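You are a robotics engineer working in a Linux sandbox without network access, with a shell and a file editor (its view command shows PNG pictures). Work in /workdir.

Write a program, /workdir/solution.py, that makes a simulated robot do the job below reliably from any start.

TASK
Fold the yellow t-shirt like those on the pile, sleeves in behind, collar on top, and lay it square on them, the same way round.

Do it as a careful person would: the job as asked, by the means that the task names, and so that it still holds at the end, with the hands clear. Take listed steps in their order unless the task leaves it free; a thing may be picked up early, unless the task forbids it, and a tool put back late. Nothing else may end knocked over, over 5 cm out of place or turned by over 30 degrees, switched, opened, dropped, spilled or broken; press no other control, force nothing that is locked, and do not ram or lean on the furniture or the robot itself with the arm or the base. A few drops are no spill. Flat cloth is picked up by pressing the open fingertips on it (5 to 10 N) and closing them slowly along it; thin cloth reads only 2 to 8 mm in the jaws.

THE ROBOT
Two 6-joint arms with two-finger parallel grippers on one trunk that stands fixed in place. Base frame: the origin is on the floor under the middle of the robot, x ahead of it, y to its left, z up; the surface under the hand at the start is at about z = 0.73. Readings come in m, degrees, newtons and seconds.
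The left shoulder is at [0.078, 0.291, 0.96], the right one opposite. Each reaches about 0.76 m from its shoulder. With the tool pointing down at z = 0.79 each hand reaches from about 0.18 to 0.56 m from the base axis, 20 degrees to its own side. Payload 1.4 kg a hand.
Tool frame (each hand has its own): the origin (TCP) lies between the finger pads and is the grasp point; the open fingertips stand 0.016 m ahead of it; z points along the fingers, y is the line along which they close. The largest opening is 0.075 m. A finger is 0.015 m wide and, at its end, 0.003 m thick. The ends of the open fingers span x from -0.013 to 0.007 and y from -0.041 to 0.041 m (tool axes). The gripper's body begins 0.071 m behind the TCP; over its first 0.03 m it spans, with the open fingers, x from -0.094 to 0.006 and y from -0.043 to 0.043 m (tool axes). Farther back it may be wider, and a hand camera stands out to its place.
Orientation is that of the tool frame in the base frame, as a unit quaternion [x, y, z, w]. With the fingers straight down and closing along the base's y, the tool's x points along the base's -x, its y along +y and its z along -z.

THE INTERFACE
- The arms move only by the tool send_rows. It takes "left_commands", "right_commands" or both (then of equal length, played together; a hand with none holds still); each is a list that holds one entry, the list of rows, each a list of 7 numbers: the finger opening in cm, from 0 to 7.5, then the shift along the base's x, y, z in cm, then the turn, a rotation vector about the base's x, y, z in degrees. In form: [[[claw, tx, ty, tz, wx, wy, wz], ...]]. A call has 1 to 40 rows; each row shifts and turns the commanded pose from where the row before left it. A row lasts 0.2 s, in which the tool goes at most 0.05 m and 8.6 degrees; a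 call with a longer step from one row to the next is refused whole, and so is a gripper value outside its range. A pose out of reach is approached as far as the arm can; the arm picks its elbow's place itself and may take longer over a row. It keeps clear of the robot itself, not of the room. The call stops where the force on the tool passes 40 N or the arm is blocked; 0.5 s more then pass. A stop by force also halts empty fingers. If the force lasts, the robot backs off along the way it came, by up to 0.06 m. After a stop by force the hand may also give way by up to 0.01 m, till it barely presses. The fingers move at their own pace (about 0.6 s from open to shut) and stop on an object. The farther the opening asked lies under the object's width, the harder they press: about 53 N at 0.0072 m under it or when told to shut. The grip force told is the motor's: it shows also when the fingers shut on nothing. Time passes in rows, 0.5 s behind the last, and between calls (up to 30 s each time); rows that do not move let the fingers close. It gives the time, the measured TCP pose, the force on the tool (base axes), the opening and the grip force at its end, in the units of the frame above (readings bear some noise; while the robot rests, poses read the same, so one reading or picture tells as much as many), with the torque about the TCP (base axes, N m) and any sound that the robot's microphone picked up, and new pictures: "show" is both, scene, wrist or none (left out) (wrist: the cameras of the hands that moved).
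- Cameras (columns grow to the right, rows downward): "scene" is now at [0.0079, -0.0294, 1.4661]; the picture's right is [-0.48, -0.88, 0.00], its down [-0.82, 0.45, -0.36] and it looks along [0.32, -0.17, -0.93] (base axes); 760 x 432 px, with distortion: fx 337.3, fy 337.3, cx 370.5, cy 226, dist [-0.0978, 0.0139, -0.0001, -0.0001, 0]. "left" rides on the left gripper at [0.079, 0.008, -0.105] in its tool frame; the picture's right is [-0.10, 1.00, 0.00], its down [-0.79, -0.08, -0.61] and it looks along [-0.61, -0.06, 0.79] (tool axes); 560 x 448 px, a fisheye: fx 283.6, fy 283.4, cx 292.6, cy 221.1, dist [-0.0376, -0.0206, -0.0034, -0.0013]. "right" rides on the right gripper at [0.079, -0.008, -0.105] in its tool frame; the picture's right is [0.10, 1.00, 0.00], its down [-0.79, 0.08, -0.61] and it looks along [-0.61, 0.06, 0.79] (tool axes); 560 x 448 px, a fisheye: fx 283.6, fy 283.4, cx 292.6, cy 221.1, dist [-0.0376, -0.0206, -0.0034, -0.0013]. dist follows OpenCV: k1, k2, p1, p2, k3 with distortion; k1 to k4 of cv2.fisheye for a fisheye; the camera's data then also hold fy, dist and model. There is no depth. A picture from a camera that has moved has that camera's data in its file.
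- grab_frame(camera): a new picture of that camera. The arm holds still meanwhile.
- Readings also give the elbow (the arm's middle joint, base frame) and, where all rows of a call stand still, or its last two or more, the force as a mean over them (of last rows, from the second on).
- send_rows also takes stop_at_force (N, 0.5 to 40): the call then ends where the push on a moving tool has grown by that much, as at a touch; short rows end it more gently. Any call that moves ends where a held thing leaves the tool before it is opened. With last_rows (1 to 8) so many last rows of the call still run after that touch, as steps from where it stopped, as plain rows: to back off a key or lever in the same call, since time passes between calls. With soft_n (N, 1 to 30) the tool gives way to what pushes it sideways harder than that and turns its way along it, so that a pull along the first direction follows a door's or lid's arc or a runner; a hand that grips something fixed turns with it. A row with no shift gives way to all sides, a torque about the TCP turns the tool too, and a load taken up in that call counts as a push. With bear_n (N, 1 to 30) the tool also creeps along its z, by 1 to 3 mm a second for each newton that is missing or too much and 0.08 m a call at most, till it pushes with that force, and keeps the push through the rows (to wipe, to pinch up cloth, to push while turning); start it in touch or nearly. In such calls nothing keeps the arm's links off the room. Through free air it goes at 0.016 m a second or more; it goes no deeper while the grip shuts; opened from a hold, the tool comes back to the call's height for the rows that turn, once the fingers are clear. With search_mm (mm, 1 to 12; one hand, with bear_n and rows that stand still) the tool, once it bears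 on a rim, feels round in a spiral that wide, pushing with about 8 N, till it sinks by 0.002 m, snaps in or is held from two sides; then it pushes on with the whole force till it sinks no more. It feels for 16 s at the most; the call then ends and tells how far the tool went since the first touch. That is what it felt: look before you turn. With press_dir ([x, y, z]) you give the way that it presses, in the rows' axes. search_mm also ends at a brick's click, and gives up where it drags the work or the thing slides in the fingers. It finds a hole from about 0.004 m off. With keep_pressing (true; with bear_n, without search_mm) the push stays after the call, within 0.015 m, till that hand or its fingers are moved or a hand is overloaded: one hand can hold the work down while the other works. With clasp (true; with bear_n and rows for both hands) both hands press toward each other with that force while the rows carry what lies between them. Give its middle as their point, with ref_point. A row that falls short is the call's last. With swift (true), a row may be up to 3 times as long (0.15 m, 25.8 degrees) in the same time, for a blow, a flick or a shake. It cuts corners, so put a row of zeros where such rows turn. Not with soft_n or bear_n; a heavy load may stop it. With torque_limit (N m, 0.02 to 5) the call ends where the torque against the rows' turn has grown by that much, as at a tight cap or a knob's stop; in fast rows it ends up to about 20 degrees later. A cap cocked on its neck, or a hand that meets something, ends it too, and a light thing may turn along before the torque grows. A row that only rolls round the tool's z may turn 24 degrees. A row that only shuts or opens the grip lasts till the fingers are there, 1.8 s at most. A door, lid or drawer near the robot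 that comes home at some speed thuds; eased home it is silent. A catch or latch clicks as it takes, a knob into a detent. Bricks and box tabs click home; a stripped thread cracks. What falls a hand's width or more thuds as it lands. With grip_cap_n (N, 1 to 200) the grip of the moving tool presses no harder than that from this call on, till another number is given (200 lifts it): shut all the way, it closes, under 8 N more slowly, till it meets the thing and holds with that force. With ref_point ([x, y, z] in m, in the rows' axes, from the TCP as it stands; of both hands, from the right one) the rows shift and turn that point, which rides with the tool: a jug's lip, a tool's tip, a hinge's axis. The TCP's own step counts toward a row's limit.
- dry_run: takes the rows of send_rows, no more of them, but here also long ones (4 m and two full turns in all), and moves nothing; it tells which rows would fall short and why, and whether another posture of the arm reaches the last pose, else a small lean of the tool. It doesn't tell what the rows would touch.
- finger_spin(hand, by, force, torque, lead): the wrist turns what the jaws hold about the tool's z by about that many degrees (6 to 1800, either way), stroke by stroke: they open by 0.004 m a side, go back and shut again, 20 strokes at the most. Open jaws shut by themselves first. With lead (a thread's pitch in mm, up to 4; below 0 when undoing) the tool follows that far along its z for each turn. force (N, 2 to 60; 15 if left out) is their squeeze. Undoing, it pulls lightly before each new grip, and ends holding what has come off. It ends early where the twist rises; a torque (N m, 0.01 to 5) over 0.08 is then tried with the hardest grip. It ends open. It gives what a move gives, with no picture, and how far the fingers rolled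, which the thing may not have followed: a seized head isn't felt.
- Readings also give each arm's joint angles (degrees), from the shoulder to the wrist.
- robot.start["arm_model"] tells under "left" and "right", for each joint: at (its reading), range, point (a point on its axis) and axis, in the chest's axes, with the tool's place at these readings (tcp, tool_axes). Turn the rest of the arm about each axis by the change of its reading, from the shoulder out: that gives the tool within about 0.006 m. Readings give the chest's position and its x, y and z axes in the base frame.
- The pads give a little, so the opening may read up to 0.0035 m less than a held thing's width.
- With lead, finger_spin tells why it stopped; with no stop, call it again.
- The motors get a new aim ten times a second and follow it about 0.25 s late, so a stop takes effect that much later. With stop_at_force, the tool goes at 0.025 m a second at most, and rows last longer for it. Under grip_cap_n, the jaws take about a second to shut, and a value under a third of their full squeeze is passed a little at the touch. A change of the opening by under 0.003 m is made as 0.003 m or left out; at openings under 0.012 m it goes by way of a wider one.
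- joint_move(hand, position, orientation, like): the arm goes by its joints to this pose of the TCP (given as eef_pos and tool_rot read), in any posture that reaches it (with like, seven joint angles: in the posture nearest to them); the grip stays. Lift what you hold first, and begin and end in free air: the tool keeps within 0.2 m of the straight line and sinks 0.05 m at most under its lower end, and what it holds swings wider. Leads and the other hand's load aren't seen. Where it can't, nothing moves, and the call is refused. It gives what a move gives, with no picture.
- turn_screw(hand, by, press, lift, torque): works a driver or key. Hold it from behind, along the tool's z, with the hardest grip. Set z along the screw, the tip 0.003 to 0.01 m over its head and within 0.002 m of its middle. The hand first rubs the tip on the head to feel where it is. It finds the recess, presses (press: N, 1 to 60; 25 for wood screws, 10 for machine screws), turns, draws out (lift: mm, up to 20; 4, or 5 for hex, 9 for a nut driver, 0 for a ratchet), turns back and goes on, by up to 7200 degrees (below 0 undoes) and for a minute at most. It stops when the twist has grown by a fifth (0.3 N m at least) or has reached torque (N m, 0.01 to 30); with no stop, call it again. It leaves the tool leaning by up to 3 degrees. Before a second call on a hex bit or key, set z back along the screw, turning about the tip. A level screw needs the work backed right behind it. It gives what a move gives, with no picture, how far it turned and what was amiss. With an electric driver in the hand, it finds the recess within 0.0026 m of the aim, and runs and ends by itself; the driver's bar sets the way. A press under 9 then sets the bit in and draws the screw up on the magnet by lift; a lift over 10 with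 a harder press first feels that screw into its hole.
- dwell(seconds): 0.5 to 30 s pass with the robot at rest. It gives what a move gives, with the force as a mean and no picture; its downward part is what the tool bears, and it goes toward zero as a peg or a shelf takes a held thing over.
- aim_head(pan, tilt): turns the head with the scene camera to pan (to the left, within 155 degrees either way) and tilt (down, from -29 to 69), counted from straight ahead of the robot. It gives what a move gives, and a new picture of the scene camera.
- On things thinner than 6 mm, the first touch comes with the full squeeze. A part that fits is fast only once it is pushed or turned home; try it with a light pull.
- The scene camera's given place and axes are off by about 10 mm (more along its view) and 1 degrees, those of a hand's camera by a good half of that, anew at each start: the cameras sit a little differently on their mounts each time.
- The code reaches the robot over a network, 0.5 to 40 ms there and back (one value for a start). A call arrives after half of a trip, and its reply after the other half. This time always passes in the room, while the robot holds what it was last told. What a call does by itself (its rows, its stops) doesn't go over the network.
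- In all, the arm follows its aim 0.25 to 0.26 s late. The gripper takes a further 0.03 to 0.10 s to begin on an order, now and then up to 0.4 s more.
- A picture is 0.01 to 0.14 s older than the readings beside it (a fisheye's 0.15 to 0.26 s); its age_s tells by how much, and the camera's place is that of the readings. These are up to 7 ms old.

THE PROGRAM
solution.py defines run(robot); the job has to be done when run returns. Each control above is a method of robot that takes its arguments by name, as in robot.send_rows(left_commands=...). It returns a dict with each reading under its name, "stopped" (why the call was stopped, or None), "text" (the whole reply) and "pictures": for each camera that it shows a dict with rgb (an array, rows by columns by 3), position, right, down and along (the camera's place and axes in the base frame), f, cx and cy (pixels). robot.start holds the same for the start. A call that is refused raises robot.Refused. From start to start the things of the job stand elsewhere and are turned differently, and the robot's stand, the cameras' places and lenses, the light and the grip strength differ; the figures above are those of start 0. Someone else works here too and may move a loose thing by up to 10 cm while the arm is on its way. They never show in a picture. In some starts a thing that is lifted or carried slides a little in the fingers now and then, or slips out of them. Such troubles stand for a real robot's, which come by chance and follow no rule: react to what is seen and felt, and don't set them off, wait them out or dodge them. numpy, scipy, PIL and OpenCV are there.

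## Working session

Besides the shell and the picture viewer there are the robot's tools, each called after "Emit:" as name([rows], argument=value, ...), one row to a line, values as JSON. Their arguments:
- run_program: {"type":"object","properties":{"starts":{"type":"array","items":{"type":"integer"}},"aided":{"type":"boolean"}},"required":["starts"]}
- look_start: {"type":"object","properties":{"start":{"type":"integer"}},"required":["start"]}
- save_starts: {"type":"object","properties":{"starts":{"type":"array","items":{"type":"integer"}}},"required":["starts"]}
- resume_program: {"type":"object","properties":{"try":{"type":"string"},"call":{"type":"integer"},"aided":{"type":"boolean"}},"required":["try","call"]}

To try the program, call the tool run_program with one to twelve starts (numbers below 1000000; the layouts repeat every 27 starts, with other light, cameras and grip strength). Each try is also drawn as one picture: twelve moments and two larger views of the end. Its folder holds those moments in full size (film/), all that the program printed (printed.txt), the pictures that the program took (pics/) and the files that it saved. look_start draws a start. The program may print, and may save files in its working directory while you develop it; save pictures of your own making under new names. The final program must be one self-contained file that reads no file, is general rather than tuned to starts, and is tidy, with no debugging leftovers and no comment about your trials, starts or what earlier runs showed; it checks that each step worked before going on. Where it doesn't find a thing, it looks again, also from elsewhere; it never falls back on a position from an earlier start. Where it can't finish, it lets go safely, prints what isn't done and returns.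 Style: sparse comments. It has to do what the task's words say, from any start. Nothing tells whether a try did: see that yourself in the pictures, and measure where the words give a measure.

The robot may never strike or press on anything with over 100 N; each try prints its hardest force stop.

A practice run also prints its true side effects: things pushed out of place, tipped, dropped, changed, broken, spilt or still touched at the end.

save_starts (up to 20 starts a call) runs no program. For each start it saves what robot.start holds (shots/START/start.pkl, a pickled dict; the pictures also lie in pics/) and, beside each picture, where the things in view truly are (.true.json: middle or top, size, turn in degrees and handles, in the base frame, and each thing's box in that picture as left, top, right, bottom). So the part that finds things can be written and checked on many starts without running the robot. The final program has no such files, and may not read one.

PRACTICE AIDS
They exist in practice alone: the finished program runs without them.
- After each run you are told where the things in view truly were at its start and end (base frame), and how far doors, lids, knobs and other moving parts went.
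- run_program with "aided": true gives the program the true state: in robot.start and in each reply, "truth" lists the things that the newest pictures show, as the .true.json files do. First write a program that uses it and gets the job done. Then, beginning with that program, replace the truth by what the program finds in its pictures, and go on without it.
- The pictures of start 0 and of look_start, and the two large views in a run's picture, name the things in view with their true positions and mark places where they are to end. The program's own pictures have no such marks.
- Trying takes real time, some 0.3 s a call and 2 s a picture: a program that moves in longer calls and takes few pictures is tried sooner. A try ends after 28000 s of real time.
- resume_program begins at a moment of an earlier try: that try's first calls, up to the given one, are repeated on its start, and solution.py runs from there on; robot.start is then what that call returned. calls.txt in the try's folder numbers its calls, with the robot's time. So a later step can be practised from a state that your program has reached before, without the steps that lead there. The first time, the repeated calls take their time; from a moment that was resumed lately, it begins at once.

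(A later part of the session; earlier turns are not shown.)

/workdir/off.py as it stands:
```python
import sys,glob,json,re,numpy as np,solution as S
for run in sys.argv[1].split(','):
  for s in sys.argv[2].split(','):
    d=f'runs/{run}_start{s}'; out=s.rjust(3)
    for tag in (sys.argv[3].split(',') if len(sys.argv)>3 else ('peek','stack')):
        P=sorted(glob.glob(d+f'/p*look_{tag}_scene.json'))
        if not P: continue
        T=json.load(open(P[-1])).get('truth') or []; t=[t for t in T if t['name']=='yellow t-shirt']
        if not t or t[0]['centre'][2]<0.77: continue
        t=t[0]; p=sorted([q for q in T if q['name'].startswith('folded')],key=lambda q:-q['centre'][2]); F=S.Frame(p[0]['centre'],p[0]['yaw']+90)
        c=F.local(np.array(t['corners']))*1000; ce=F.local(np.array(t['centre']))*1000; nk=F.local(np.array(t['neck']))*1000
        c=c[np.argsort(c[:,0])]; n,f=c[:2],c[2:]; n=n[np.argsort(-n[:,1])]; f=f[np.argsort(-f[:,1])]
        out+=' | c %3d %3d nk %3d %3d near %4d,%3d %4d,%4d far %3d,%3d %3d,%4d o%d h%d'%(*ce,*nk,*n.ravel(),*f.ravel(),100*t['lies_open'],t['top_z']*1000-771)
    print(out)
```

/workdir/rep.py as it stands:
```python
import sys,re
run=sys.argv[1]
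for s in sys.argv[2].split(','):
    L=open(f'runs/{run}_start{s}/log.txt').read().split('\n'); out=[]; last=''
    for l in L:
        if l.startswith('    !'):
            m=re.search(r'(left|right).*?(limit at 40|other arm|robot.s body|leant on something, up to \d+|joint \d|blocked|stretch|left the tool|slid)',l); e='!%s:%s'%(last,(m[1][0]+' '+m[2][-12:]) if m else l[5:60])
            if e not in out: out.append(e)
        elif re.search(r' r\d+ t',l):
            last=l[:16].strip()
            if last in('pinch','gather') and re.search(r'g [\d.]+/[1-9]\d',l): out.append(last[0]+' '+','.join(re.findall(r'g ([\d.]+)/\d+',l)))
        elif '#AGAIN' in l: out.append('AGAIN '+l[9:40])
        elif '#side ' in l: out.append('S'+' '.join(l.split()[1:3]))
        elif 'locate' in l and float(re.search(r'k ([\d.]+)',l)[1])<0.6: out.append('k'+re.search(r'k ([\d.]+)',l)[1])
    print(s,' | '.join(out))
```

Emit:
run_program(starts=[118,108,217,218,222,224,225,228,231,233,240,242], aided=true)

```text
start 118: the program ran to its end; ended at 162 s after 53 calls; force stops 0; side effects: none; picture: runs/047_start118/film.png
truly, at the start (base frame, m): yellow t-shirt middle [0.411, -0.02, 0.732], its own corners (two of the hem, then the upper outer ends) [[0.209, 0.135, 0.732], [0.202, -0.166, 0.732], [0.506, -0.253, 0.733], [0.517, 0.208, 0.733]], the middle of its top edge [0.591, -0.024, 0.732], 100% lying open; folded yellow t-shirt middle [0.394, 0.407, 0.76], turned -96.0 degrees; folded yellow t-shirt middle [0.388, 0.412, 0.74], turned -99.0 degrees; checked towel middle [0.256, -0.441, 0.752], its own corners [[0.225, -0.335, 0.731], [0.184, -0.404, 0.731], [0.321, -0.559, 0.731], [0.336, -0.385, 0.737]], 22% lying open; teal tray middle [0.522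, -0.46, 0.742], turned -90.0 degrees
truly, at the end (base frame, m): yellow t-shirt middle [0.382, 0.388, 0.784], its own corners (two of the hem, then the upper outer ends) [[0.451, 0.396, 0.781], [0.44, 0.358, 0.78], [0.452, 0.382, 0.772], [0.423, 0.42, 0.794]], the middle of its top edge [0.48, 0.345, 0.772], 30% lying open; folded yellow t-shirt middle [0.386, 0.375, 0.76], turned -107.0 degrees; checked towel middle [0.256, -0.441, 0.752], its own corners [[0.225, -0.335, 0.731], [0.184, -0.404, 0.731], [0.321, -0.559, 0.731], [0.336, -0.385, 0.737]], 22% lying open; folded yellow t-shirt middle [0.378, 0.38, 0.74], turned -109.0 degrees; teal tray middle [0.522, -0.46, 0.742], turned -90.0 degrees
truly, parts that move: second window handle turns from 0 (shut) to 90 (open) degrees: 0 at the start, 0 to 0 on the way, 0 at the end

start 108: the program ran to its end; ended at 186 s after 59 calls; force stops 0; side effects: none; picture: runs/047_start108/film.png
truly, at the start (base frame, m): yellow t-shirt middle [0.416, -0.025, 0.732], its own corners (two of the hem, then the upper outer ends) [[0.218, 0.134, 0.732], [0.204, -0.167, 0.732], [0.507, -0.26, 0.733], [0.527, 0.2, 0.733]], the middle of its top edge [0.596, -0.033, 0.732], 100% lying open; checked towel middle [0.256, -0.441, 0.752], its own corners [[0.225, -0.335, 0.731], [0.184, -0.404, 0.731], [0.321, -0.559, 0.731], [0.336, -0.385, 0.737]], 22% lying open; folded yellow t-shirt middle [0.483, 0.358, 0.76], turned -74.0 degrees; folded yellow t-shirt middle [0.475, 0.364, 0.74], turned -77.0 degrees; teal tray middle [0.522, -0.46, 0.742], turned -90.0 degrees
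truly, at the end (base frame, m): yellow t-shirt middle [0.479, 0.331, 0.786], its own corners (two of the hem, then the upper outer ends) [[0.518, 0.387, 0.782], [0.527, 0.312, 0.783], [0.514, 0.36, 0.772], [0.511, 0.358, 0.797]], the middle of its top edge [0.559, 0.351, 0.773], 26% lying open; checked towel middle [0.256, -0.441, 0.752], its own corners [[0.225, -0.335, 0.731], [0.184, -0.404, 0.731], [0.321, -0.559, 0.731], [0.336, -0.385, 0.737]], 22% lying open; folded yellow t-shirt middle [0.495, 0.345, 0.76], turned -73.0 degrees; folded yellow t-shirt middle [0.491, 0.337, 0.74], turned -78.0 degrees; teal tray middle [0.522, -0.46, 0.742], turned -90.0 degrees
truly, parts that move: second window handle turns from 0 (shut) to 90 (open) degrees: 0 at the start, 0 to 0 on the way, 0 at the end

start 217: the program ran to its end; ended at 150 s after 49 calls; force stops 0; side effects: none; picture: runs/047_start217/film.png
truly, at the start (base frame, m): yellow t-shirt middle [0.476, -0.083, 0.732], its own corners (two of the hem, then the upper outer ends) [[0.302, 0.102, 0.732], [0.247, -0.194, 0.732], [0.533, -0.328, 0.733], [0.617, 0.125, 0.733]], the middle of its top edge [0.653, -0.116, 0.732], 100% lying open; checked towel middle [0.356, -0.492, 0.752], its own corners [[0.325, -0.385, 0.731], [0.284, -0.454, 0.731], [0.421, -0.609, 0.731], [0.436, -0.435, 0.737]], 22% lying open; folded yellow t-shirt middle [0.499, 0.364, 0.76], turned -117.0 degrees; folded yellow t-shirt middle [0.491, 0.371, 0.74], turned -119.0 degrees
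truly, at the end (base frame, m): yellow t-shirt middle [0.491, 0.364, 0.784], its own corners (two of the hem, then the upper outer ends) [[0.577, 0.377, 0.775], [0.53, 0.308, 0.779], [0.542, 0.358, 0.776], [0.531, 0.382, 0.792]], the middle of its top edge [0.588, 0.323, 0.772], 30% lying open; checked towel middle [0.356, -0.492, 0.752], its own corners [[0.325, -0.385, 0.731], [0.284, -0.454, 0.731], [0.421, -0.609, 0.731], [0.436, -0.435, 0.737]], 22% lying open; folded yellow t-shirt middle [0.498, 0.36, 0.76], turned -118.0 degrees; folded yellow t-shirt middle [0.49, 0.368, 0.74], turned -120.0 degrees

start 218: the program ran to its end; ended at 178 s after 58 calls; force stops 0; side effects: none; picture: runs/047_start218/film.png
truly, at the start (base frame, m): yellow t-shirt middle [0.426, 0.018, 0.732], its own corners (two of the hem, then the upper outer ends) [[0.195, 0.125, 0.732], [0.255, -0.17, 0.732], [0.57, -0.188, 0.733], [0.479, 0.263, 0.733]], the middle of its top edge [0.602, 0.053, 0.732], 100% lying open; folded yellow t-shirt middle [0.348, 0.448, 0.76], turned -83.0 degrees; folded yellow t-shirt middle [0.342, 0.455, 0.74], turned -86.0 degrees; checked towel middle [0.306, -0.391, 0.752], its own corners [[0.275, -0.285, 0.731], [0.234, -0.354, 0.731], [0.371, -0.509, 0.731], [0.386, -0.335, 0.737]], 22% lying open
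truly, at the end (base frame, m): yellow t-shirt middle [0.341, 0.436, 0.786], its own corners (two of the hem, then the upper outer ends) [[0.41, 0.478, 0.773], [0.423, 0.436, 0.776], [0.373, 0.426, 0.788], [0.402, 0.415, 0.786]], the middle of its top edge [0.444, 0.448, 0.772], 27% lying open; folded yellow t-shirt middle [0.354, 0.435, 0.76], turned -80.0 degrees; checked towel middle [0.306, -0.391, 0.752], its own corners [[0.275, -0.285, 0.731], [0.234, -0.354, 0.731], [0.371, -0.509, 0.731], [0.386, -0.335, 0.737]], 22% lying open; folded yellow t-shirt middle [0.348, 0.44, 0.74], turned -83.0 degrees; teal tray middle [0.572, -0.41, 0.742], turned -90.0 degrees
truly, parts that move: door lever turns from 0 (shut) to 40 (open) degrees: -0 at the start, -0 to -0 on the way, -0 at the end

start 222: the program ran to its end; ended at 176 s after 55 calls; force stops 0; side effects: none; picture: runs/047_start222/film.png
truly, at the start (base frame, m): yellow t-shirt middle [0.382, 0.021, 0.732], its own corners (two of the hem, then the upper outer ends) [[0.18, 0.176, 0.732], [0.174, -0.125, 0.733], [0.478, -0.212, 0.733], [0.488, 0.249, 0.733]], the middle of its top edge [0.562, 0.017, 0.732], 100% lying open; folded yellow t-shirt middle [0.408, 0.45, 0.76], turned -84.0 degrees; folded yellow t-shirt middle [0.401, 0.457, 0.74], turned -87.0 degrees; checked towel middle [0.257, -0.391, 0.752], its own corners [[0.225, -0.285, 0.731], [0.184, -0.354, 0.731], [0.321, -0.508, 0.731], [0.336, -0.335, 0.737]], 22% lying open; teal tray middle [0.522, -0.41, 0.742], turned -90.0 degrees
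truly, at the end (base frame, m): yellow t-shirt middle [0.405, 0.439, 0.785], its own corners (two of the hem, then the upper outer ends) [[0.484, 0.469, 0.776], [0.453, 0.376, 0.775], [0.471, 0.438, 0.772], [0.472, 0.412, 0.776]], the middle of its top edge [0.511, 0.431, 0.772], 30% lying open; folded yellow t-shirt middle [0.411, 0.437, 0.76], turned -93.0 degrees; checked towel middle [0.257, -0.391, 0.752], its own corners [[0.225, -0.285, 0.731], [0.184, -0.354, 0.731], [0.321, -0.508, 0.731], [0.336, -0.335, 0.737]], 22% lying open; folded yellow t-shirt middle [0.404, 0.438, 0.74], turned -94.0 degrees; teal tray middle [0.522, -0.41, 0.742], turned -90.0 degrees

start 224: the program ran to its end; ended at 156 s after 52 calls; force stops 0; side effects: none; picture: runs/047_start224/film.png
truly, at the start (base frame, m): yellow t-shirt middle [0.425, 0.026, 0.732], its own corners (two of the hem, then the upper outer ends) [[0.216, 0.171, 0.732], [0.224, -0.13, 0.732], [0.532, -0.201, 0.733], [0.519, 0.259, 0.733]], the middle of its top edge [0.605, 0.031, 0.732], 100% lying open; folded yellow t-shirt middle [0.388, 0.383, 0.76], turned -67.0 degrees; folded yellow t-shirt middle [0.38, 0.389, 0.74], turned -70.0 degrees; checked towel middle [0.256, -0.441, 0.752], its own corners [[0.225, -0.335, 0.731], [0.184, -0.404, 0.731], [0.321, -0.559, 0.731], [0.336, -0.385, 0.737]], 22% lying open
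truly, at the end (base frame, m): yellow t-shirt middle [0.392, 0.346, 0.785], its own corners (two of the hem, then the upper outer ends) [[0.462, 0.386, 0.773], [0.47, 0.316, 0.778], [0.444, 0.356, 0.78], [0.42, 0.35, 0.776]], the middle of its top edge [0.485, 0.378, 0.772], 29% lying open; folded yellow t-shirt middle [0.399, 0.352, 0.76], turned -77.0 degrees; folded yellow t-shirt middle [0.392, 0.358, 0.74], turned -80.0 degrees; checked towel middle [0.256, -0.441, 0.752], its own corners [[0.225, -0.335, 0.731], [0.184, -0.404, 0.731], [0.321, -0.559, 0.731], [0.336, -0.385, 0.737]], 22% lying open; teal tray middle [0.522, -0.46, 0.742], turned -90.0 degrees
truly, parts that move: second window handle turns from 0 (shut) to 90 (open) degrees: 0 at the start, 0 to 0 on the way, 0 at the end

start 225: the program ran to its end; ended at 161 s after 56 calls; force stops 1, the hardest at 40 N; side effects: none; picture: runs/047_start225/film.png
truly, at the start (base frame, m): yellow t-shirt middle [0.455, -0.098, 0.732], its own corners (two of the hem, then the upper outer ends) [[0.229, 0.019, 0.732], [0.275, -0.279, 0.732], [0.59, -0.31, 0.733], [0.519, 0.145, 0.733]], the middle of its top edge [0.633, -0.071, 0.732], 100% lying open; checked towel middle [0.306, -0.541, 0.752], its own corners [[0.275, -0.435, 0.731], [0.234, -0.504, 0.731], [0.371, -0.659, 0.731], [0.386, -0.485, 0.737]], 22% lying open; folded yellow t-shirt middle [0.529, 0.25, 0.76], turned -74.0 degrees; folded yellow t-shirt middle [0.521, 0.256, 0.74], turned -77.0 degrees
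truly, at the end (base frame, m): yellow t-shirt middle [0.523, 0.22, 0.784], its own corners (two of the hem, then the upper outer ends) [[0.594, 0.286, 0.775], [0.601, 0.18, 0.775], [0.594, 0.232, 0.775], [0.573, 0.212, 0.776]], the middle of its top edge [0.618, 0.236, 0.772], 29% lying open; folded yellow t-shirt middle [0.535, 0.221, 0.76], turned -85.0 degrees; folded yellow t-shirt middle [0.529, 0.226, 0.74], turned -87.0 degrees; checked towel middle [0.306, -0.541, 0.752], its own corners [[0.275, -0.435, 0.731], [0.234, -0.504, 0.731], [0.371, -0.659, 0.731], [0.386, -0.485, 0.737]], 22% lying open
truly, parts that move: second window handle turns from 0 (shut) to 90 (open) degrees: 0 at the start, 0 to 0 on the way, 0 at the end; door lever turns from 0 (shut) to 40 (open) degrees: -0 at the start, -0 to -0 on the way, -0 at the end

start 228: the program ran to its end; ended at 173 s after 55 calls; force stops 0; side effects: none; picture: runs/047_start228/film.png
truly, at the start (base frame, m): yellow t-shirt middle [0.406, 0.053, 0.732], its own corners (two of the hem, then the upper outer ends) [[0.194, 0.195, 0.732], [0.208, -0.106, 0.732], [0.517, -0.172, 0.733], [0.497, 0.288, 0.733]], the middle of its top edge [0.586, 0.061, 0.732], 100% lying open; folded yellow t-shirt middle [0.413, 0.509, 0.76], turned -110.0 degrees; folded yellow t-shirt middle [0.405, 0.515, 0.74], turned -113.0 degrees; checked towel middle [0.257, -0.341, 0.752], its own corners [[0.225, -0.235, 0.731], [0.184, -0.304, 0.731], [0.321, -0.458, 0.731], [0.336, -0.285, 0.737]], 22% lying open
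truly, at the end (base frame, m): yellow t-shirt middle [0.406, 0.488, 0.784], its own corners (two of the hem, then the upper outer ends) [[0.48, 0.514, 0.774], [0.455, 0.416, 0.778], [0.469, 0.489, 0.774], [0.459, 0.455, 0.78]], the middle of its top edge [0.511, 0.47, 0.771], 30% lying open; checked towel middle [0.257, -0.341, 0.752], its own corners [[0.225, -0.235, 0.731], [0.184, -0.304, 0.731], [0.321, -0.458, 0.731], [0.336, -0.285, 0.737]], 22% lying open; folded yellow t-shirt middle [0.409, 0.479, 0.76], turned -106.0 degrees; teal tray middle [0.522, -0.36, 0.742], turned -90.0 degrees; folded yellow t-shirt middle [0.401, 0.482, 0.74], turned -109.0 degrees; four-pot paint set middle [0.282, -0.6, 0.75], turned -90.0 degrees

start 231: the program ran to its end; ended at 171 s after 55 calls; force stops 0; side effects: none; picture: runs/047_start231/film.png
truly, at the start (base frame, m): yellow t-shirt middle [0.461, 0.089, 0.732], its own corners (two of the hem, then the upper outer ends) [[0.258, 0.243, 0.732], [0.254, -0.058, 0.732], [0.558, -0.143, 0.733], [0.565, 0.317, 0.733]], the middle of its top edge [0.641, 0.086, 0.732], 100% lying open; checked towel middle [0.356, -0.342, 0.752], its own corners [[0.325, -0.235, 0.731], [0.284, -0.304, 0.731], [0.421, -0.459, 0.731], [0.436, -0.285, 0.737]], 22% lying open; folded yellow t-shirt middle [0.364, 0.475, 0.76], turned -88.0 degrees; folded yellow t-shirt middle [0.358, 0.479, 0.74], turned -91.0 degrees
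truly, at the end (base frame, m): yellow t-shirt middle [0.356, 0.448, 0.784], its own corners (two of the hem, then the upper outer ends) [[0.422, 0.468, 0.777], [0.432, 0.422, 0.778], [0.396, 0.469, 0.778], [0.411, 0.413, 0.784]], the middle of its top edge [0.459, 0.448, 0.772], 28% lying open; checked towel middle [0.356, -0.342, 0.752], its own corners [[0.325, -0.235, 0.731], [0.284, -0.304, 0.731], [0.421, -0.459, 0.731], [0.436, -0.285, 0.737]], 22% lying open; folded yellow t-shirt middle [0.365, 0.461, 0.76], turned -86.0 degrees; folded yellow t-shirt middle [0.36, 0.463, 0.74], turned -90.0 degrees; four-pot paint set middle [0.382, -0.6, 0.75], turned -90.0 degrees; teal tray middle [0.622, -0.36, 0.742], turned -90.0 degrees
truly, parts that move: door lever turns from 0 (shut) to 40 (open) degrees: -0 at the start, -0 to -0 on the way, -0 at the end

start 233: the program ran to its end; ended at 190 s after 55 calls; force stops 0; side effects: none; picture: runs/047_start233/film.png
truly, at the start (base frame, m): yellow t-shirt middle [0.472, 0.069, 0.732], its own corners (two of the hem, then the upper outer ends) [[0.259, 0.208, 0.732], [0.276, -0.093, 0.732], [0.586, -0.155, 0.733], [0.559, 0.305, 0.733]], the middle of its top edge [0.652, 0.079, 0.732], 100% lying open; checked towel middle [0.356, -0.392, 0.752], its own corners [[0.325, -0.285, 0.731], [0.284, -0.354, 0.731], [0.421, -0.509, 0.731], [0.436, -0.335, 0.737]], 22% lying open; folded yellow t-shirt middle [0.493, 0.47, 0.76], turned -100.0 degrees
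truly, at the end (base frame, m): yellow t-shirt middle [0.483, 0.462, 0.783], its own corners (two of the hem, then the upper outer ends) [[0.564, 0.476, 0.779], [0.555, 0.426, 0.773], [0.522, 0.487, 0.78], [0.507, 0.436, 0.784]], the middle of its top edge [0.581, 0.438, 0.772], 28% lying open; checked towel middle [0.356, -0.392, 0.752], its own corners [[0.325, -0.285, 0.731], [0.284, -0.354, 0.731], [0.421, -0.509, 0.731], [0.436, -0.335, 0.737]], 22% lying open; folded yellow t-shirt middle [0.491, 0.439, 0.76], turned -98.0 degrees; folded yellow t-shirt middle [0.484, 0.441, 0.74], turned -100.0 degrees; teal tray middle [0.622, -0.41, 0.742], turned -90.0 degrees

start 240: the program ran to its end; ended at 195 s after 57 calls; force stops 1, the hardest at 40 N; side effects: none; picture: runs/047_start240/film.png
truly, at the start (base frame, m): yellow t-shirt middle [0.424, 0.062, 0.732], its own corners (two of the hem, then the upper outer ends) [[0.242, 0.24, 0.732], [0.2, -0.058, 0.732], [0.491, -0.18, 0.733], [0.556, 0.276, 0.733]], the middle of its top edge [0.602, 0.037, 0.732], 100% lying open; checked towel middle [0.306, -0.391, 0.752], its own corners [[0.275, -0.285, 0.731], [0.234, -0.354, 0.731], [0.371, -0.509, 0.731], [0.386, -0.335, 0.737]], 22% lying open
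truly, at the end (base frame, m): yellow t-shirt middle [0.539, 0.442, 0.785], its own corners (two of the hem, then the upper outer ends) [[0.616, 0.481, 0.772], [0.619, 0.389, 0.774], [0.588, 0.446, 0.776], [0.591, 0.429, 0.785]], the middle of its top edge [0.639, 0.459, 0.773], 29% lying open; checked towel middle [0.306, -0.391, 0.752], its own corners [[0.275, -0.285, 0.731], [0.234, -0.354, 0.731], [0.371, -0.509, 0.731], [0.386, -0.335, 0.737]], 22% lying open; folded yellow t-shirt middle [0.55, 0.441, 0.76], turned -82.0 degrees; folded yellow t-shirt middle [0.545, 0.442, 0.74], turned -85.0 degrees; teal tray middle [0.572, -0.41, 0.742], turned -90.0 degrees

start 242: the program ran to its end; ended at 168 s after 55 calls; force stops 0; side effects: none; picture: runs/047_start242/film.png
truly, at the start (base frame, m): yellow t-shirt middle [0.406, -0.012, 0.732], its own corners (two of the hem, then the upper outer ends) [[0.201, 0.139, 0.732], [0.201, -0.162, 0.732], [0.506, -0.243, 0.733], [0.507, 0.218, 0.733]], the middle of its top edge [0.586, -0.013, 0.732], 100% lying open; folded yellow t-shirt middle [0.273, 0.429, 0.76], turned -83.0 degrees; folded yellow t-shirt middle [0.266, 0.435, 0.74], turned -86.0 degrees; checked towel middle [0.256, -0.441, 0.752], its own corners [[0.225, -0.335, 0.731], [0.184, -0.404, 0.731], [0.321, -0.559, 0.731], [0.336, -0.385, 0.737]], 22% lying open
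truly, at the end (base frame, m): yellow t-shirt middle [0.273, 0.413, 0.785], its own corners (two of the hem, then the upper outer ends) [[0.336, 0.467, 0.775], [0.336, 0.369, 0.776], [0.334, 0.442, 0.778], [0.33, 0.396, 0.776]], the middle of its top edge [0.379, 0.412, 0.771], 29% lying open; folded yellow t-shirt middle [0.275, 0.41, 0.76], turned -87.0 degrees; checked towel middle [0.256, -0.441, 0.752], its own corners [[0.225, -0.335, 0.731], [0.184, -0.404, 0.731], [0.321, -0.559, 0.731], [0.336, -0.385, 0.737]], 22% lying open; folded yellow t-shirt middle [0.269, 0.411, 0.74], turned -88.0 degrees; teal tray middle [0.522, -0.46, 0.742], turned -90.0 degrees
truly, parts that move: door lever turns from 0 (shut) to 40 (open) degrees: -0 at the start, -0 to -0 on the way, -0 at the end
```

```bash
cd /workdir && cp -r src src_047 && S=118,108,217,218,222,224,225,228,231,233,240,242; python3 off.py 47 $S stack; python3 rep.py 47 $S; python3 fl2.py 47; python3 ll.py 47; grep -l AGAIN runs/047_*/log.txt; cat runs/047_*/printed.txt; python3 pp.py 47 118,108,217,218,222,224 look_fold_half_scene,inspect_left
```

```text
118
108
217
218
222
224
225
228
231
233
240
242Traceback (most recent call last):
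  File "/workdir/rep.py", line 4, in <module>
    L=open(f'runs/{run}_start{s}/log.txt').read().split('\n'); out=[]; last=''
      ~~~~^^^^^^^^^^^^^^^^^^^^^^^^^^^^^^^^
FileNotFoundError: [Errno 2] No such file or directory: 'runs/47_start118/log.txt'
Traceback (most recent call last):
  File "/workdir/fl2.py", line 18, in <module>
    for f in (1,-1): print(f,R[R[:,0]==f,1:].mean(0).round(),R[R[:,0]==f,1:].std(0).round())
                               ~^^^^^
IndexError: too many indices for array: array is 1-dimensional, but 2 were indexed
```

```bash
cd /workdir && S=118,108,217,218,222,224,225,228,231,233,240,242; python3 off.py 047 $S stack; python3 rep.py 047 $S; python3 fl2.py 047; python3 ll.py 047;  python3 pp.py 047 118,108,217,218,222,224 look_fold_half_scene,inspect_left; cat pp.py
```

```text
118 | c  -7  11 nk  98  -1 near  -96, 84  -99, -62 far  70,112  85, -84 o30 h41
108 | c -18  -5 nk  63 -11 near  -89, 80 -109, -73 far  66, 85  61, -91 o26 h49
217 | c  -8   0 nk  96   9 near  -96, 76  -92, -90 far  79, 94  94, -77 o30 h40
218 | c -12   2 nk  90  -6 near  -84, 81  -95, -72 far  86, 77  83, -81 o26 h44
222 | c  -5  -1 nk  98  -2 near  -84, 81  -97, -63 far  85, 91  74,-105 o30 h42
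224 | c  -8  -4 nk  89   5 near  -92, 72  -94, -74 far  78, 90  75,-109 o28 h40
225 | c -12   0 nk  83   7 near -101, 75  -94, -79 far  68,101  70, -97 o28 h40
228 | c  -4   5 nk 100  16 near  -85, 79  -89, -76 far  79, 99  90, -79 o28 h45
231 | c  -9 -12 nk  91 -17 near  -91, 62  -86, -91 far  89, 66  71,-110 o27 h40
233 | c -10  17 nk  88   6 near  -95, 95  -97, -61 far  90, 88  77, -68 o28 h35
240 | c  -9   0 nk  90   0 near  -87, 83  -95, -73 far  82, 76  70, -94 o28 h41
242 | c  -2   2 nk 102  -5 near  -80, 79  -80, -72 far  82, 96  84, -99 o28 h45
118 S1 right | S-1 left | p 7.2,6.5 | g 8.4,8.6
108 S1 right | p 4.2 | S-1 left | p 4.5 | p 3.9 | p 6.3,5.1 | g 7.2,8.1
217 S1 right | p 4.5 | p 3.9 | S-1 left | p 3.4 | p 7.3,7.6 | g 8.1,7.6
218 S-1 left | p 2.0 | p 3.9 | p 3.8 | S1 right | p 3.2 | p 3.8 | p 8.1,8.1 | g 7.9,7.2
222 S-1 left | p 3.6 | S1 right | p 3.9 | p 7.6,7.8 | g 8.4,7.7
224 S-1 left | p 3.0 | S1 right | p 3.8 | p 7.2,7.2 | g 7.2,7.2
225 S1 right | p 3.0 | p 5.1 | S-1 left | p 3.1 | p 7.7,7.3 | !gather:r limit at 40 | g 7.8,8.1
228 S-1 left | p 3.5 | S1 right | p 3.8 | p 3.7 | p 8.3,7.4 | g 7.4,7.4
231 S-1 left | p 4.2 | p 3.9 | S1 right | p 3.2 | p 7.2,6.2 | g 7.7,7.4
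233 S-1 left | p 3.7 | S1 right | p 3.6 | p 7.5,7.1 | g 6.8,7.8
240 S-1 left | p 3.3 | S1 right | p 3.0 | p 8.7,7.8 | g 7.2,7.8 | !push_pile:l limit at 40
242 S1 right | p 4.4 | S-1 left | p 3.0 | p 4.1 | p 7.4,7.0 | g 8.1,7.4
047_start108   1 strip sh  87  78 mid  86  67 | half sh 101  89 mid  90  75 | flare  11  14 0.144 0.066 0.130 6.3/53 5.1/53 ['0.330', '0.336']
047_start118   1 strip sh  80  89 mid  75  74 | half sh 112  95 mid  82  75 | flare  29  19 0.150 0.069 0.127 7.0/24 6.2/21 ['0.330', '0.344']
047_start217   1 strip sh  82  81 mid  80  77 | half sh  90  91 mid  84  78 | flare   6  13 0.150 0.066 0.130 7.0/20 7.0/19 ['0.348', '0.350']
047_start218  -1 strip sh  90  69 mid  75  76 | half sh 100  75 mid  81  77 | flare  19  -1 0.150 0.066 0.130 7.9/24 7.9/28 ['0.346', '0.350']
047_start222  -1 strip sh  83  81 mid  69  80 | half sh 103  94 mid  76  85 | flare  27   8 0.150 0.066 0.130 6.9/19 7.1/18 ['0.350', '0.342']
047_start224  -1 strip sh  80  85 mid  76  84 | half sh  94 107 mid  75  88 | flare  19  19 0.147 0.066 0.130 6.8/22 7.2/19 ['0.330', '0.340']
047_start225   1 strip sh  93  76 mid  78  80 | half sh 106  97 mid  81  83 | flare  24  13 0.150 0.066 0.130 7.6/23 7.0/23 ['0.342', '0.340']
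047_start228  -1 strip sh  83  85 mid  77  81 | half sh  96  98 mid  81  84 | flare  14  13 0.150 0.066 0.130 8.3/24 7.0/24 ['0.330', '0.339']
047_start231  -1 strip sh  81  87 mid  69  88 | half sh  86  90 mid  73  89 | flare  12   1 0.150 0.066 0.130 7.2/22 6.1/18 ['0.350', '0.350']
047_start233  -1 strip sh  81  73 mid  69  81 | half sh 100  76 mid  78  85 | flare  21  -8 0.150 0.066 0.130 7.1/16 7.0/23 ['0.350', '0.350']
047_start240  -1 strip sh  70  90 mid  68  91 | half sh  91  96 mid  73  92 | flare  18   4 0.150 0.066 0.130 8.4/32 7.8/30 ['0.350', '0.350']
047_start242   1 strip sh  88  82 mid  75  76 | half sh 106  92 mid  81  80 | flare  24  11 0.149 0.066 0.130 7.4/19 7.0/19 ['0.330', '0.337']
1 [ 87.  82.  79.  75. 103.  93.  84.  79.] [5. 4. 4. 4. 7. 3. 3. 3.]
-1 [81. 82. 72. 84. 96. 91. 77. 86.] [ 5.  7.  3.  5.  5. 11.  3.  4.]
047_start108  hemL   47   42 hemR   17  -29 near  -98   81 -112  -58 nk 103 -10 edge  88  -85 len 0.225  liftz   -8  -27 7.2 15 8.1 13 > 6.6 7.5
047_start118  hemL   15   32 hemR   14  -13 near -141   76 -142  -64 nk  56  -9 edge  88  -92 len 0.209  liftz  -22  -35 8.4 16 8.6 22 > 8.2 8.2
047_start217  hemL   32   34 hemR   19  -35 near -126   81 -130  -78 nk  67   1 edge  88  -86 len 0.208  liftz  -32  -37 8.1 17 7.6 11 > 7.3 7.3
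047_start218  hemL   56   33 hemR   55  -28 near -106   80 -115  -65 nk  76  -7 edge  84  -86 len 0.207  liftz  -31  -36 7.9 14 7.2 16 > 7.5 6.8
047_start222  hemL   73    7 hemR   56  -77 near  -80   52  -92  -88 nk 106 -15 edge  87  -91 len 0.206  liftz  -30  -21 8.4 17 7.7 49 > 8.1 7.6
047_start224  hemL   68   36 hemR   65  -34 near  -97   85  -93  -61 nk  90  32 edge  94  -92 len 0.202  liftz  -41  -30 7.2 17 7.2 13 > 6.5 6.8
047_start225  hemL   78   55 hemR   79  -40 near  -84   79  -82  -74 nk 100  10 edge  92  -94 len 0.198  liftz  -16  -43 7.8 19 8.1 12 > 7.5 7.6
047_start228  hemL   55   19 hemR   43  -82 near -101   54 -107  -93 nk  89  -7 edge  95  -96 len 0.213  liftz  -25  -21 7.4 22 7.4 16 > 7.0 7.0
047_start231  hemL   46   -5 hemR   55  -46 near -100   58 -107  -82 nk  86 -20 edge  87  -86 len 0.209  liftz  -36  -26 7.7 19 7.4 16 > 7.0 7.2
047_start233  hemL   52   23 hemR   53  -21 near -106   76 -107  -76 nk  76  -8 edge  85  -85 len 0.208  liftz  -34  -45 6.8 22 7.8 15 > 6.5 7.1
047_start240  hemL   62   33 hemR   52  -52 near -108   83 -110  -70 nk  81  13 edge  87  -89 len 0.205  liftz  -42  -25 7.2 17 7.8 18 > 7.2 7.5
047_start242  hemL   48   41 hemR   42  -59 near  -99   66 -106  -79 nk  86 -13 edge  86  -92 len 0.209  liftz  -18  -29 8.1 21 7.4 14 > 7.8 7.0
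import sys,glob,json,numpy as np,cv2,lib
from PIL import Image, ImageDraw
# run starts tags : top views from scene and wrist pictures, centred on the true shirt
run=sys.argv[1]; S=sys.argv[2].split(','); tags=sys.argv[3].split(',')
def norm(a):
    a=a.astype(float); return np.clip((a/np.percentile(a,98))**0.9*235,0,255).astype('u1')
n=230; cols=max(1,1850//(n*len(tags)+8)); W=Image.new('RGB',((n*len(tags)+8)*cols,n*((len(S)+cols-1)//cols))); w=0.145
for i,s in enumerate(S):
    for j,tag in enumerate(tags):
        Q=sorted(glob.glob(f'runs/{run}_start{s}/p??_{tag}.png'))
        if not Q: continue
        p=Q[-1]; c=lib.load(p[:-4]); R=[q for q in sorted(glob.glob(f'runs/{run}_start{s}/p??_look*scene.json')) if q.split('/')[-1][:3]<=p.split('/')[-1][:3]]
        T=json.load(open(R[-1])).get('truth') or []; t=[t for t in T if t['name']=='yellow t-shirt']
        if t: m=np.array(t[0]['centre'])
        else:
            import solution as So
            c2=lib.load(R[-1][:-5]); c2={k:np.array(v) if isinstance(v,list) else v for k,v in c2.items()}; c2['position']=c2['position']+c2['eye']; m=max(So.View(c2,0.06).prints(),key=lambda f:f.origin[1]).origin+[0,0,0.06]
        if 'eye' in c: c['position']=np.array(c['position'])+c['eye']
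        im=Image.fromarray(norm(lib.topview(c,z=0.74 if m[2]<0.77 else 0.785,x=(m[0]-w,m[0]+w),y=(m[1]-w,m[1]+w),res=2*w/n)))
        ImageDraw.Draw(im).text((3,3),s+' '+p.split('/')[-1][:-4].replace('look_',''),fill='red'); W.paste(im,(i%cols*(n*len(tags)+8)+j*n,i//cols*n))
W.save('v/a.png')
```

View /workdir/v/a.png

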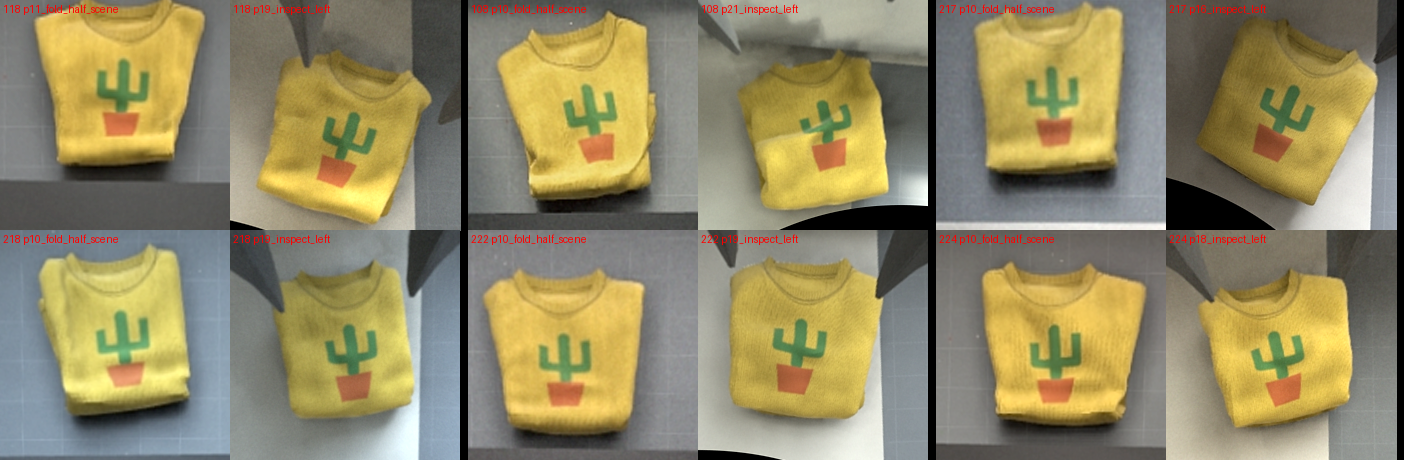

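```bash
cd /workdir && python3 pp.py 047 225,228,231,233,240,242 look_fold_half_scene,inspect_left; cp v/a.png v/b.png; ls runs/047_start108/; sed -n '/#pile /,$p' runs/047_start108/log.txt | cut -c1-260
```

```text
calls.txt
film
film.png
log.txt
p01_look_work_scene.json
p01_look_work_scene.png
p02_calibrate_left.json
p02_calibrate_left.png
p02_calibrate_right.json
p02_calibrate_right.png
p03_fold_side_left.json
p03_fold_side_left.png
p03_fold_side_right.json
p03_fold_side_right.png
p04_fold_side_left.json
p04_fold_side_left.png
p04_fold_side_right.json
p04_fold_side_right.png
p05_look_fold_side_scene.json
p05_look_fold_side_scene.png
p06_fold_side_left.json
p06_fold_side_left.png
p06_fold_side_right.json
p06_fold_side_right.png
p07_fold_side_left.json
p07_fold_side_left.png
p07_fold_side_right.json
p07_fold_side_right.png
p08_look_fold_side_scene.json
p08_look_fold_side_scene.png
p09_fold_half_left.json
p09_fold_half_left.png
p09_fold_half_right.json
p09_fold_half_right.png
p10_look_fold_half_scene.json
p10_look_fold_half_scene.png
p11_push_pile_left.json
p11_push_pile_left.png
p12_look_push_pile_scene.json
p12_look_push_pile_scene.png
p13_push_pile_left.json
p13_push_pile_left.png
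p14_look_push_pile_scene.json
p14_look_push_pile_scene.png
p15_bring_pile_left.json
p15_bring_pile_left.png
p15_bring_pile_right.json
p15_bring_pile_right.png
p16_gather_left.json
p16_gather_left.png
p16_gather_right.json
p16_gather_right.png
p17_lift_scene.json
p17_lift_scene.png
p18_look_peek_scene.json
p18_look_peek_scene.png
p19_look_stack_scene.json
p19_look_stack_scene.png
p20_look_push_pile_scene.json
p20_look_push_pile_scene.png
p21_inspect_left.json
p21_inspect_left.png
p22_look_inspect_scene.json
p22_look_inspect_scene.png
pics
printed.txt
solution.py
  #pile [0.468,0.354,0.73] 16.129 (np.float64(-0.03), np.float64(-10.0))
push_pile        r1448 t101.2 | l 0.421 0.490 0.794 (106 1 -6) e[-2,1,8] Fz 0 g 75.0/0
   locate l change [4,24] d [14,14,0] rot [0,-1,2] k 0.98 n 85
push_pile        r1456 t105.3 | l 0.444 0.436 0.872 (96 -1 0) e[-3,-3,-8] Fz -2 g 75.0/0
look_push_pile   r1462 t108.8 | l 0.350 0.317 1.081 (1 50 0) e[3,1,1] Fz 1 g 75.0/0 | r 0.365 -0.304 1.083 (0 49 0) e[-3,0,-3] Fz -2 g 30.0/0
  #truth corners [[0.224,-0.073],[0.425,-0.07],[0.382,0.118],[0.205,0.067]] own [[0.357,0.062],[0.344,-0.015],[0.38,0.017],[0.342,0.036]] neck [0.423,0.023] top 0.768 pile [([0.497, 0.33], 13.0), ([0.49, 0.336], 11.0)]
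  #effort (np.float64(748.4437743408218), 0, 0)
  #effort (np.float64(599.0116967906765), np.float64(0.03), np.float64(10.0))
  #pile [0.483,0.326,0.73] 13.746 (np.float64(-0.03), np.float64(-10.0))
push_pile        r1473 t115.0 | l 0.439 0.440 0.794 (103 -1 -5) e[1,3,4] Fz 1 g 75.0/0
   locate l change [2,3] d [15,18,0] rot [0,-1,0] k 0.89 n 100
push_pile        r1480 t119.1 | l 0.457 0.400 0.872 (93 -10 1) e[-6,-6,-8] Fz -2 g 74.7/0
look_push_pile   r1485 t122.4 | l 0.345 0.312 1.081 (1 50 0) e[0,2,1] Fz 2 g 74.7/0 | r 0.366 -0.304 1.084 (0 49 0) e[-3,0,-2] Fz -1 g 30.0/0
  #truth corners [[0.224,-0.073],[0.425,-0.07],[0.382,0.118],[0.205,0.067]] own [[0.357,0.062],[0.344,-0.015],[0.38,0.017],[0.342,0.036]] neck [0.423,0.023] top 0.768 pile [([0.504, 0.298], 15.0), ([0.497, 0.303], 12.0)]
  #effort (np.float64(714.76944822261), 0, 0)
  #effort (np.float64(714.76944822261), 0, 0)
  #pile [0.49,0.295,0.73] 15.395 None
bring_pile       r1495 t127.7 | l 0.464 0.328 0.836 (14 17 -34) e[3,2,5] Fz 1 g 14.7/0 | r 0.512 0.268 0.842 (12 37 54) e[0,-2,5] Fz 1 g 15.0/0
   locate l change [-19,-15] d [-3,4,2] rot [-4,-1,3] k 0.85 n 273
   locate r change [-6,7] d [-14,-19,-2] rot [-2,2,-1] k 1.00 n 245
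bring_pile       r1498 t130.1 | l 0.445 0.346 0.912 (16 15 -34) e[0,-4,-8] Fz -1 g 14.7/0 | r 0.490 0.243 0.918 (12 30 52) e[-5,3,-5] Fz -1 g 15.0/0
  #effort (np.float64(637.4530487594699), 0, 0)
  #effort (np.float64(637.4530487594699), 0, 0)
  #packet [0.32,0.01,0.73] 13.208 [[0.084,-0.08],[0.083,-0.087],[0.088,-0.085],[0.091,-0.092],[0.093,-0.097]] 0.225
  #peep [0.0,0.005] 0.000
gather           r1507 t133.9 | l 0.293 0.102 0.784 (12 8 -12) e[2,1,5] Fz 1 g 59.7/0 | r 0.339 -0.047 0.794 (13 28 12) e[0,3,5] Fz 2 g 58.8/0
   locate l change [-10,-1] d [0,-11,1] rot [-4,-5,3] k 0.98 n 201
   locate r change [-2,4] d [-2,-17,-2] rot [-3,-2,-2] k 0.95 n 263
gather           r1528 t136.4 | l 0.300 0.093 0.739 (13 7 -6) e[-1,0,1] Fz 1 g 59.7/0 | r 0.338 -0.044 0.744 (13 28 13) e[1,2,4] Fz 5 g 58.8/0
gather           r1550 t137.4 | l 0.298 0.096 0.735 (13 7 -6) e[-4,3,-4] Fz 0 g 59.7/0 | r 0.338 -0.044 0.744 (13 28 13) e[0,2,0] Fz 2 g 58.8/0
gather           r1606 t140.0 | l 0.304 0.073 0.728 (13 7 -11) e[-3,5,-5] Fz 3 g 22.5/1 | r 0.333 -0.023 0.743 (13 27 18) e[1,-2,1] Fz 7 g 23.1/0
gather           r1656 t141.6 | l 0.307 0.066 0.730 (13 7 -14) e[-1,0,-1] Fz 4 g 7.2/15 | r 0.334 -0.015 0.745 (13 28 22) e[2,3,4] Fz 9 g 8.1/13
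lift             r1724 t144.1 | l 0.277 0.063 0.890 (13 7 -29) e[-1,2,-6] Fz -2 g 6.6/13 | r 0.301 -0.031 0.900 (13 27 36) e[-2,-3,-6] Fz -3 g 7.5/11
  #truth corners [[0.218,-0.076],[0.375,-0.066],[0.329,0.117],[0.207,0.073]] own [[0.323,0.064],[0.309,-0.019],[0.329,0.03],[0.312,0.031]] neck [0.373,0.028] top 0.926 pile [([0.504, 0.298], 15.0), ([0.497, 0.303], 12.0)]
  #pile print 0.325 -5.347
stack            r1927 t150.9 | l 0.483 0.327 0.794 (15 11 -68) e[-2,-2,3] Fz 2 g 6.6/12 | r 0.526 0.252 0.805 (13 41 47) e[1,3,11] Fz 0 g 7.5/11
stack            r1990 t153.6 | l 0.469 0.383 0.906 (20 22 -51) e[-1,-4,-6] Fz -2 g 30.3/0 | r 0.541 0.196 0.943 (13 42 47) e[0,5,14] Fz 0 g 29.7/0
look_peek        r1996 t156.9 | l 0.361 0.325 1.074 (0 49 0) e[0,0,-5] Fz -2 g 30.3/0 | r 0.377 -0.309 1.081 (0 49 0) e[2,0,-1] Fz -1 g 29.7/0
  #truth corners [[-0.11,-0.073],[0.059,-0.09],[0.057,0.087],[-0.087,0.079]] own [[0.031,0.04],[0.016,-0.037],[0.023,0.012],[0.018,0.01]] neck [0.062,-0.011] top 0.826 pile [([0.504, 0.297], 15.0), ([0.497, 0.301], 12.0)]
smooth           r2078 t167.3 | l 0.481 0.386 0.893 (15 6 -35) e[-2,1,-6] Fz -0 g 0.0/36 | r 0.541 0.225 0.887 (10 43 42) e[-4,2,-16] Fz -2 g 0.0/40
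look_stack       r2083 t170.8 | l 0.361 0.326 1.080 (0 50 0) e[0,1,2] Fz 2 g 0.0/37 | r 0.376 -0.312 1.074 (0 49 0) e[2,-2,-8] Fz -2 g 0.0/40
  #truth corners [[-0.11,-0.073],[0.061,-0.092],[0.066,0.086],[-0.089,0.081]] own [[0.035,0.035],[0.02,-0.038],[0.024,0.011],[0.02,0.009]] neck [0.063,-0.012] top 0.820 pile [([0.504, 0.297], 15.0), ([0.497, 0.301], 12.0)]
  #top [-0.012,-0.023] -15.923
push_pile        r2087 t174.7 | l 0.520 0.167 0.781 (-78 -3 33) e[-7,2,-8] Fz -1 g 35.1/0
push_pile        r2122 t179.2 | l 0.525 0.227 0.873 (-68 -6 19) e[-4,1,-5] Fz -0 g 35.1/0
look_push_pile   r2126 t181.8 | l 0.366 0.324 1.082 (0 50 0) e[5,-1,4] Fz 3 g 35.1/0 | r 0.376 -0.312 1.076 (0 49 0) e[1,-2,-6] Fz 0 g 0.0/41
  #truth corners [[-0.111,-0.078],[0.062,-0.093],[0.066,0.085],[-0.093,0.076]] own [[0.034,0.033],[0.021,-0.041],[0.023,0.009],[0.019,0.008]] neck [0.063,-0.013] top 0.819 pile [([0.495, 0.345], 17.0), ([0.491, 0.337], 12.0)]
  #returned [0.01,-0.019] -0.730
inspect          r2130 t184.2 | l 0.462 0.328 0.953 (16 3 -4) e[-4,0,4] Fz -3 g 75.0/0
look_inspect     r2133 t186.4 | l 0.362 0.324 1.078 (0 49 0) e[1,-1,-1] Fz 3 g 75.0/0 | r 0.376 -0.312 1.076 (0 49 0) e[1,-2,-5] Fz -1 g 0.0/41
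  #truth corners [[-0.111,-0.078],[0.062,-0.093],[0.066,0.085],[-0.093,0.076]] own [[0.034,0.033],[0.021,-0.041],[0.023,0.009],[0.019,0.008]] neck [0.063,-0.013] top 0.819 pile [([0.495, 0.345], 17.0), ([0.491, 0.337], 12.0)]
```

View /workdir/v/b.png

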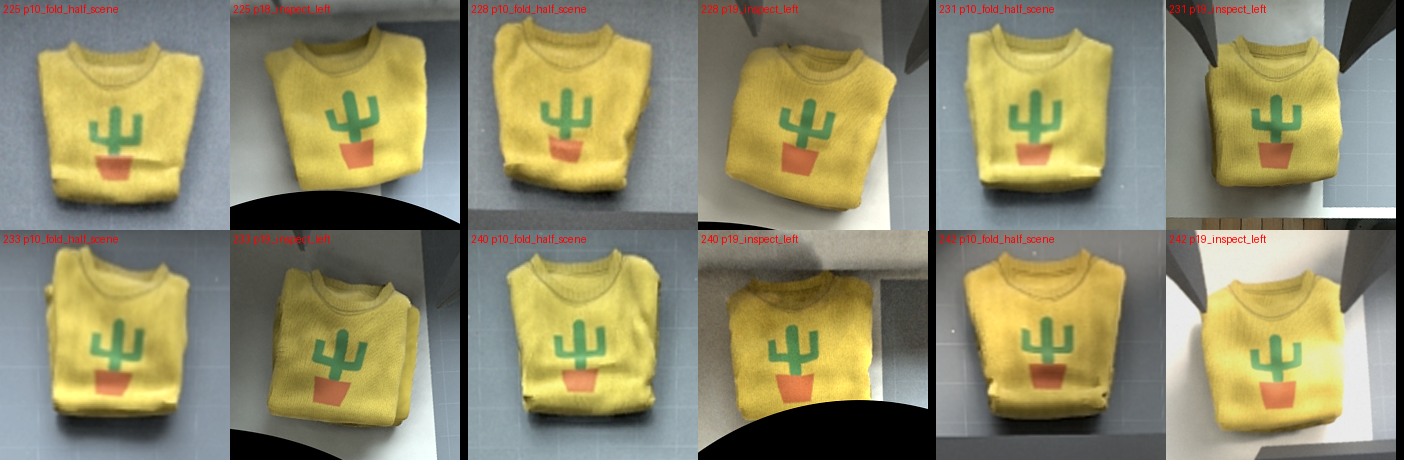

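```bash
cd /workdir && python3 - <<'E'
from PIL import Image
import glob
d='runs/047_start108/'
F=['p17_lift_scene.png','p18_look_peek_scene.png','p21_inspect_left.png','p16_gather_left.png']
ims=[Image.open(d+f) for f in F]
W=Image.new('RGB',(1520,432+448))
W.paste(ims[0],(0,0));W.paste(ims[1],(760,0));W.paste(ims[2],(0,432));W.paste(ims[3],(560,432))
W.save('v/a.png')
print(sorted(glob.glob(d+'film/*')))
E
grep -n "posture" runs/047_start108/log.txt | cut -c1-220; grep '#half\|#strip' runs/047_start108/log.txt
```

```text
['runs/047_start108/film/00_0s.png', 'runs/047_start108/film/01_10s.png', 'runs/047_start108/film/02_32s.png', 'runs/047_start108/film/03_41s.png', 'runs/047_start108/film/04_57s.png', 'runs/047_start108/film/05_76s.png', 'runs/047_start108/film/06_93s.png', 'runs/047_start108/film/07_115s.png', 'runs/047_start108/film/08_137s.png', 'runs/047_start108/film/09_154s.png', 'runs/047_start108/film/10_171s.png', 'runs/047_start108/film/11_186s.png']
  #strip [0.371,0.0,0.73] -3.159 [[0.073,-0.073],[0.071,-0.071],[0.076,-0.076],[0.079,-0.08],[0.085,-0.08]]
  #half 0.144 0.066 0.130
```

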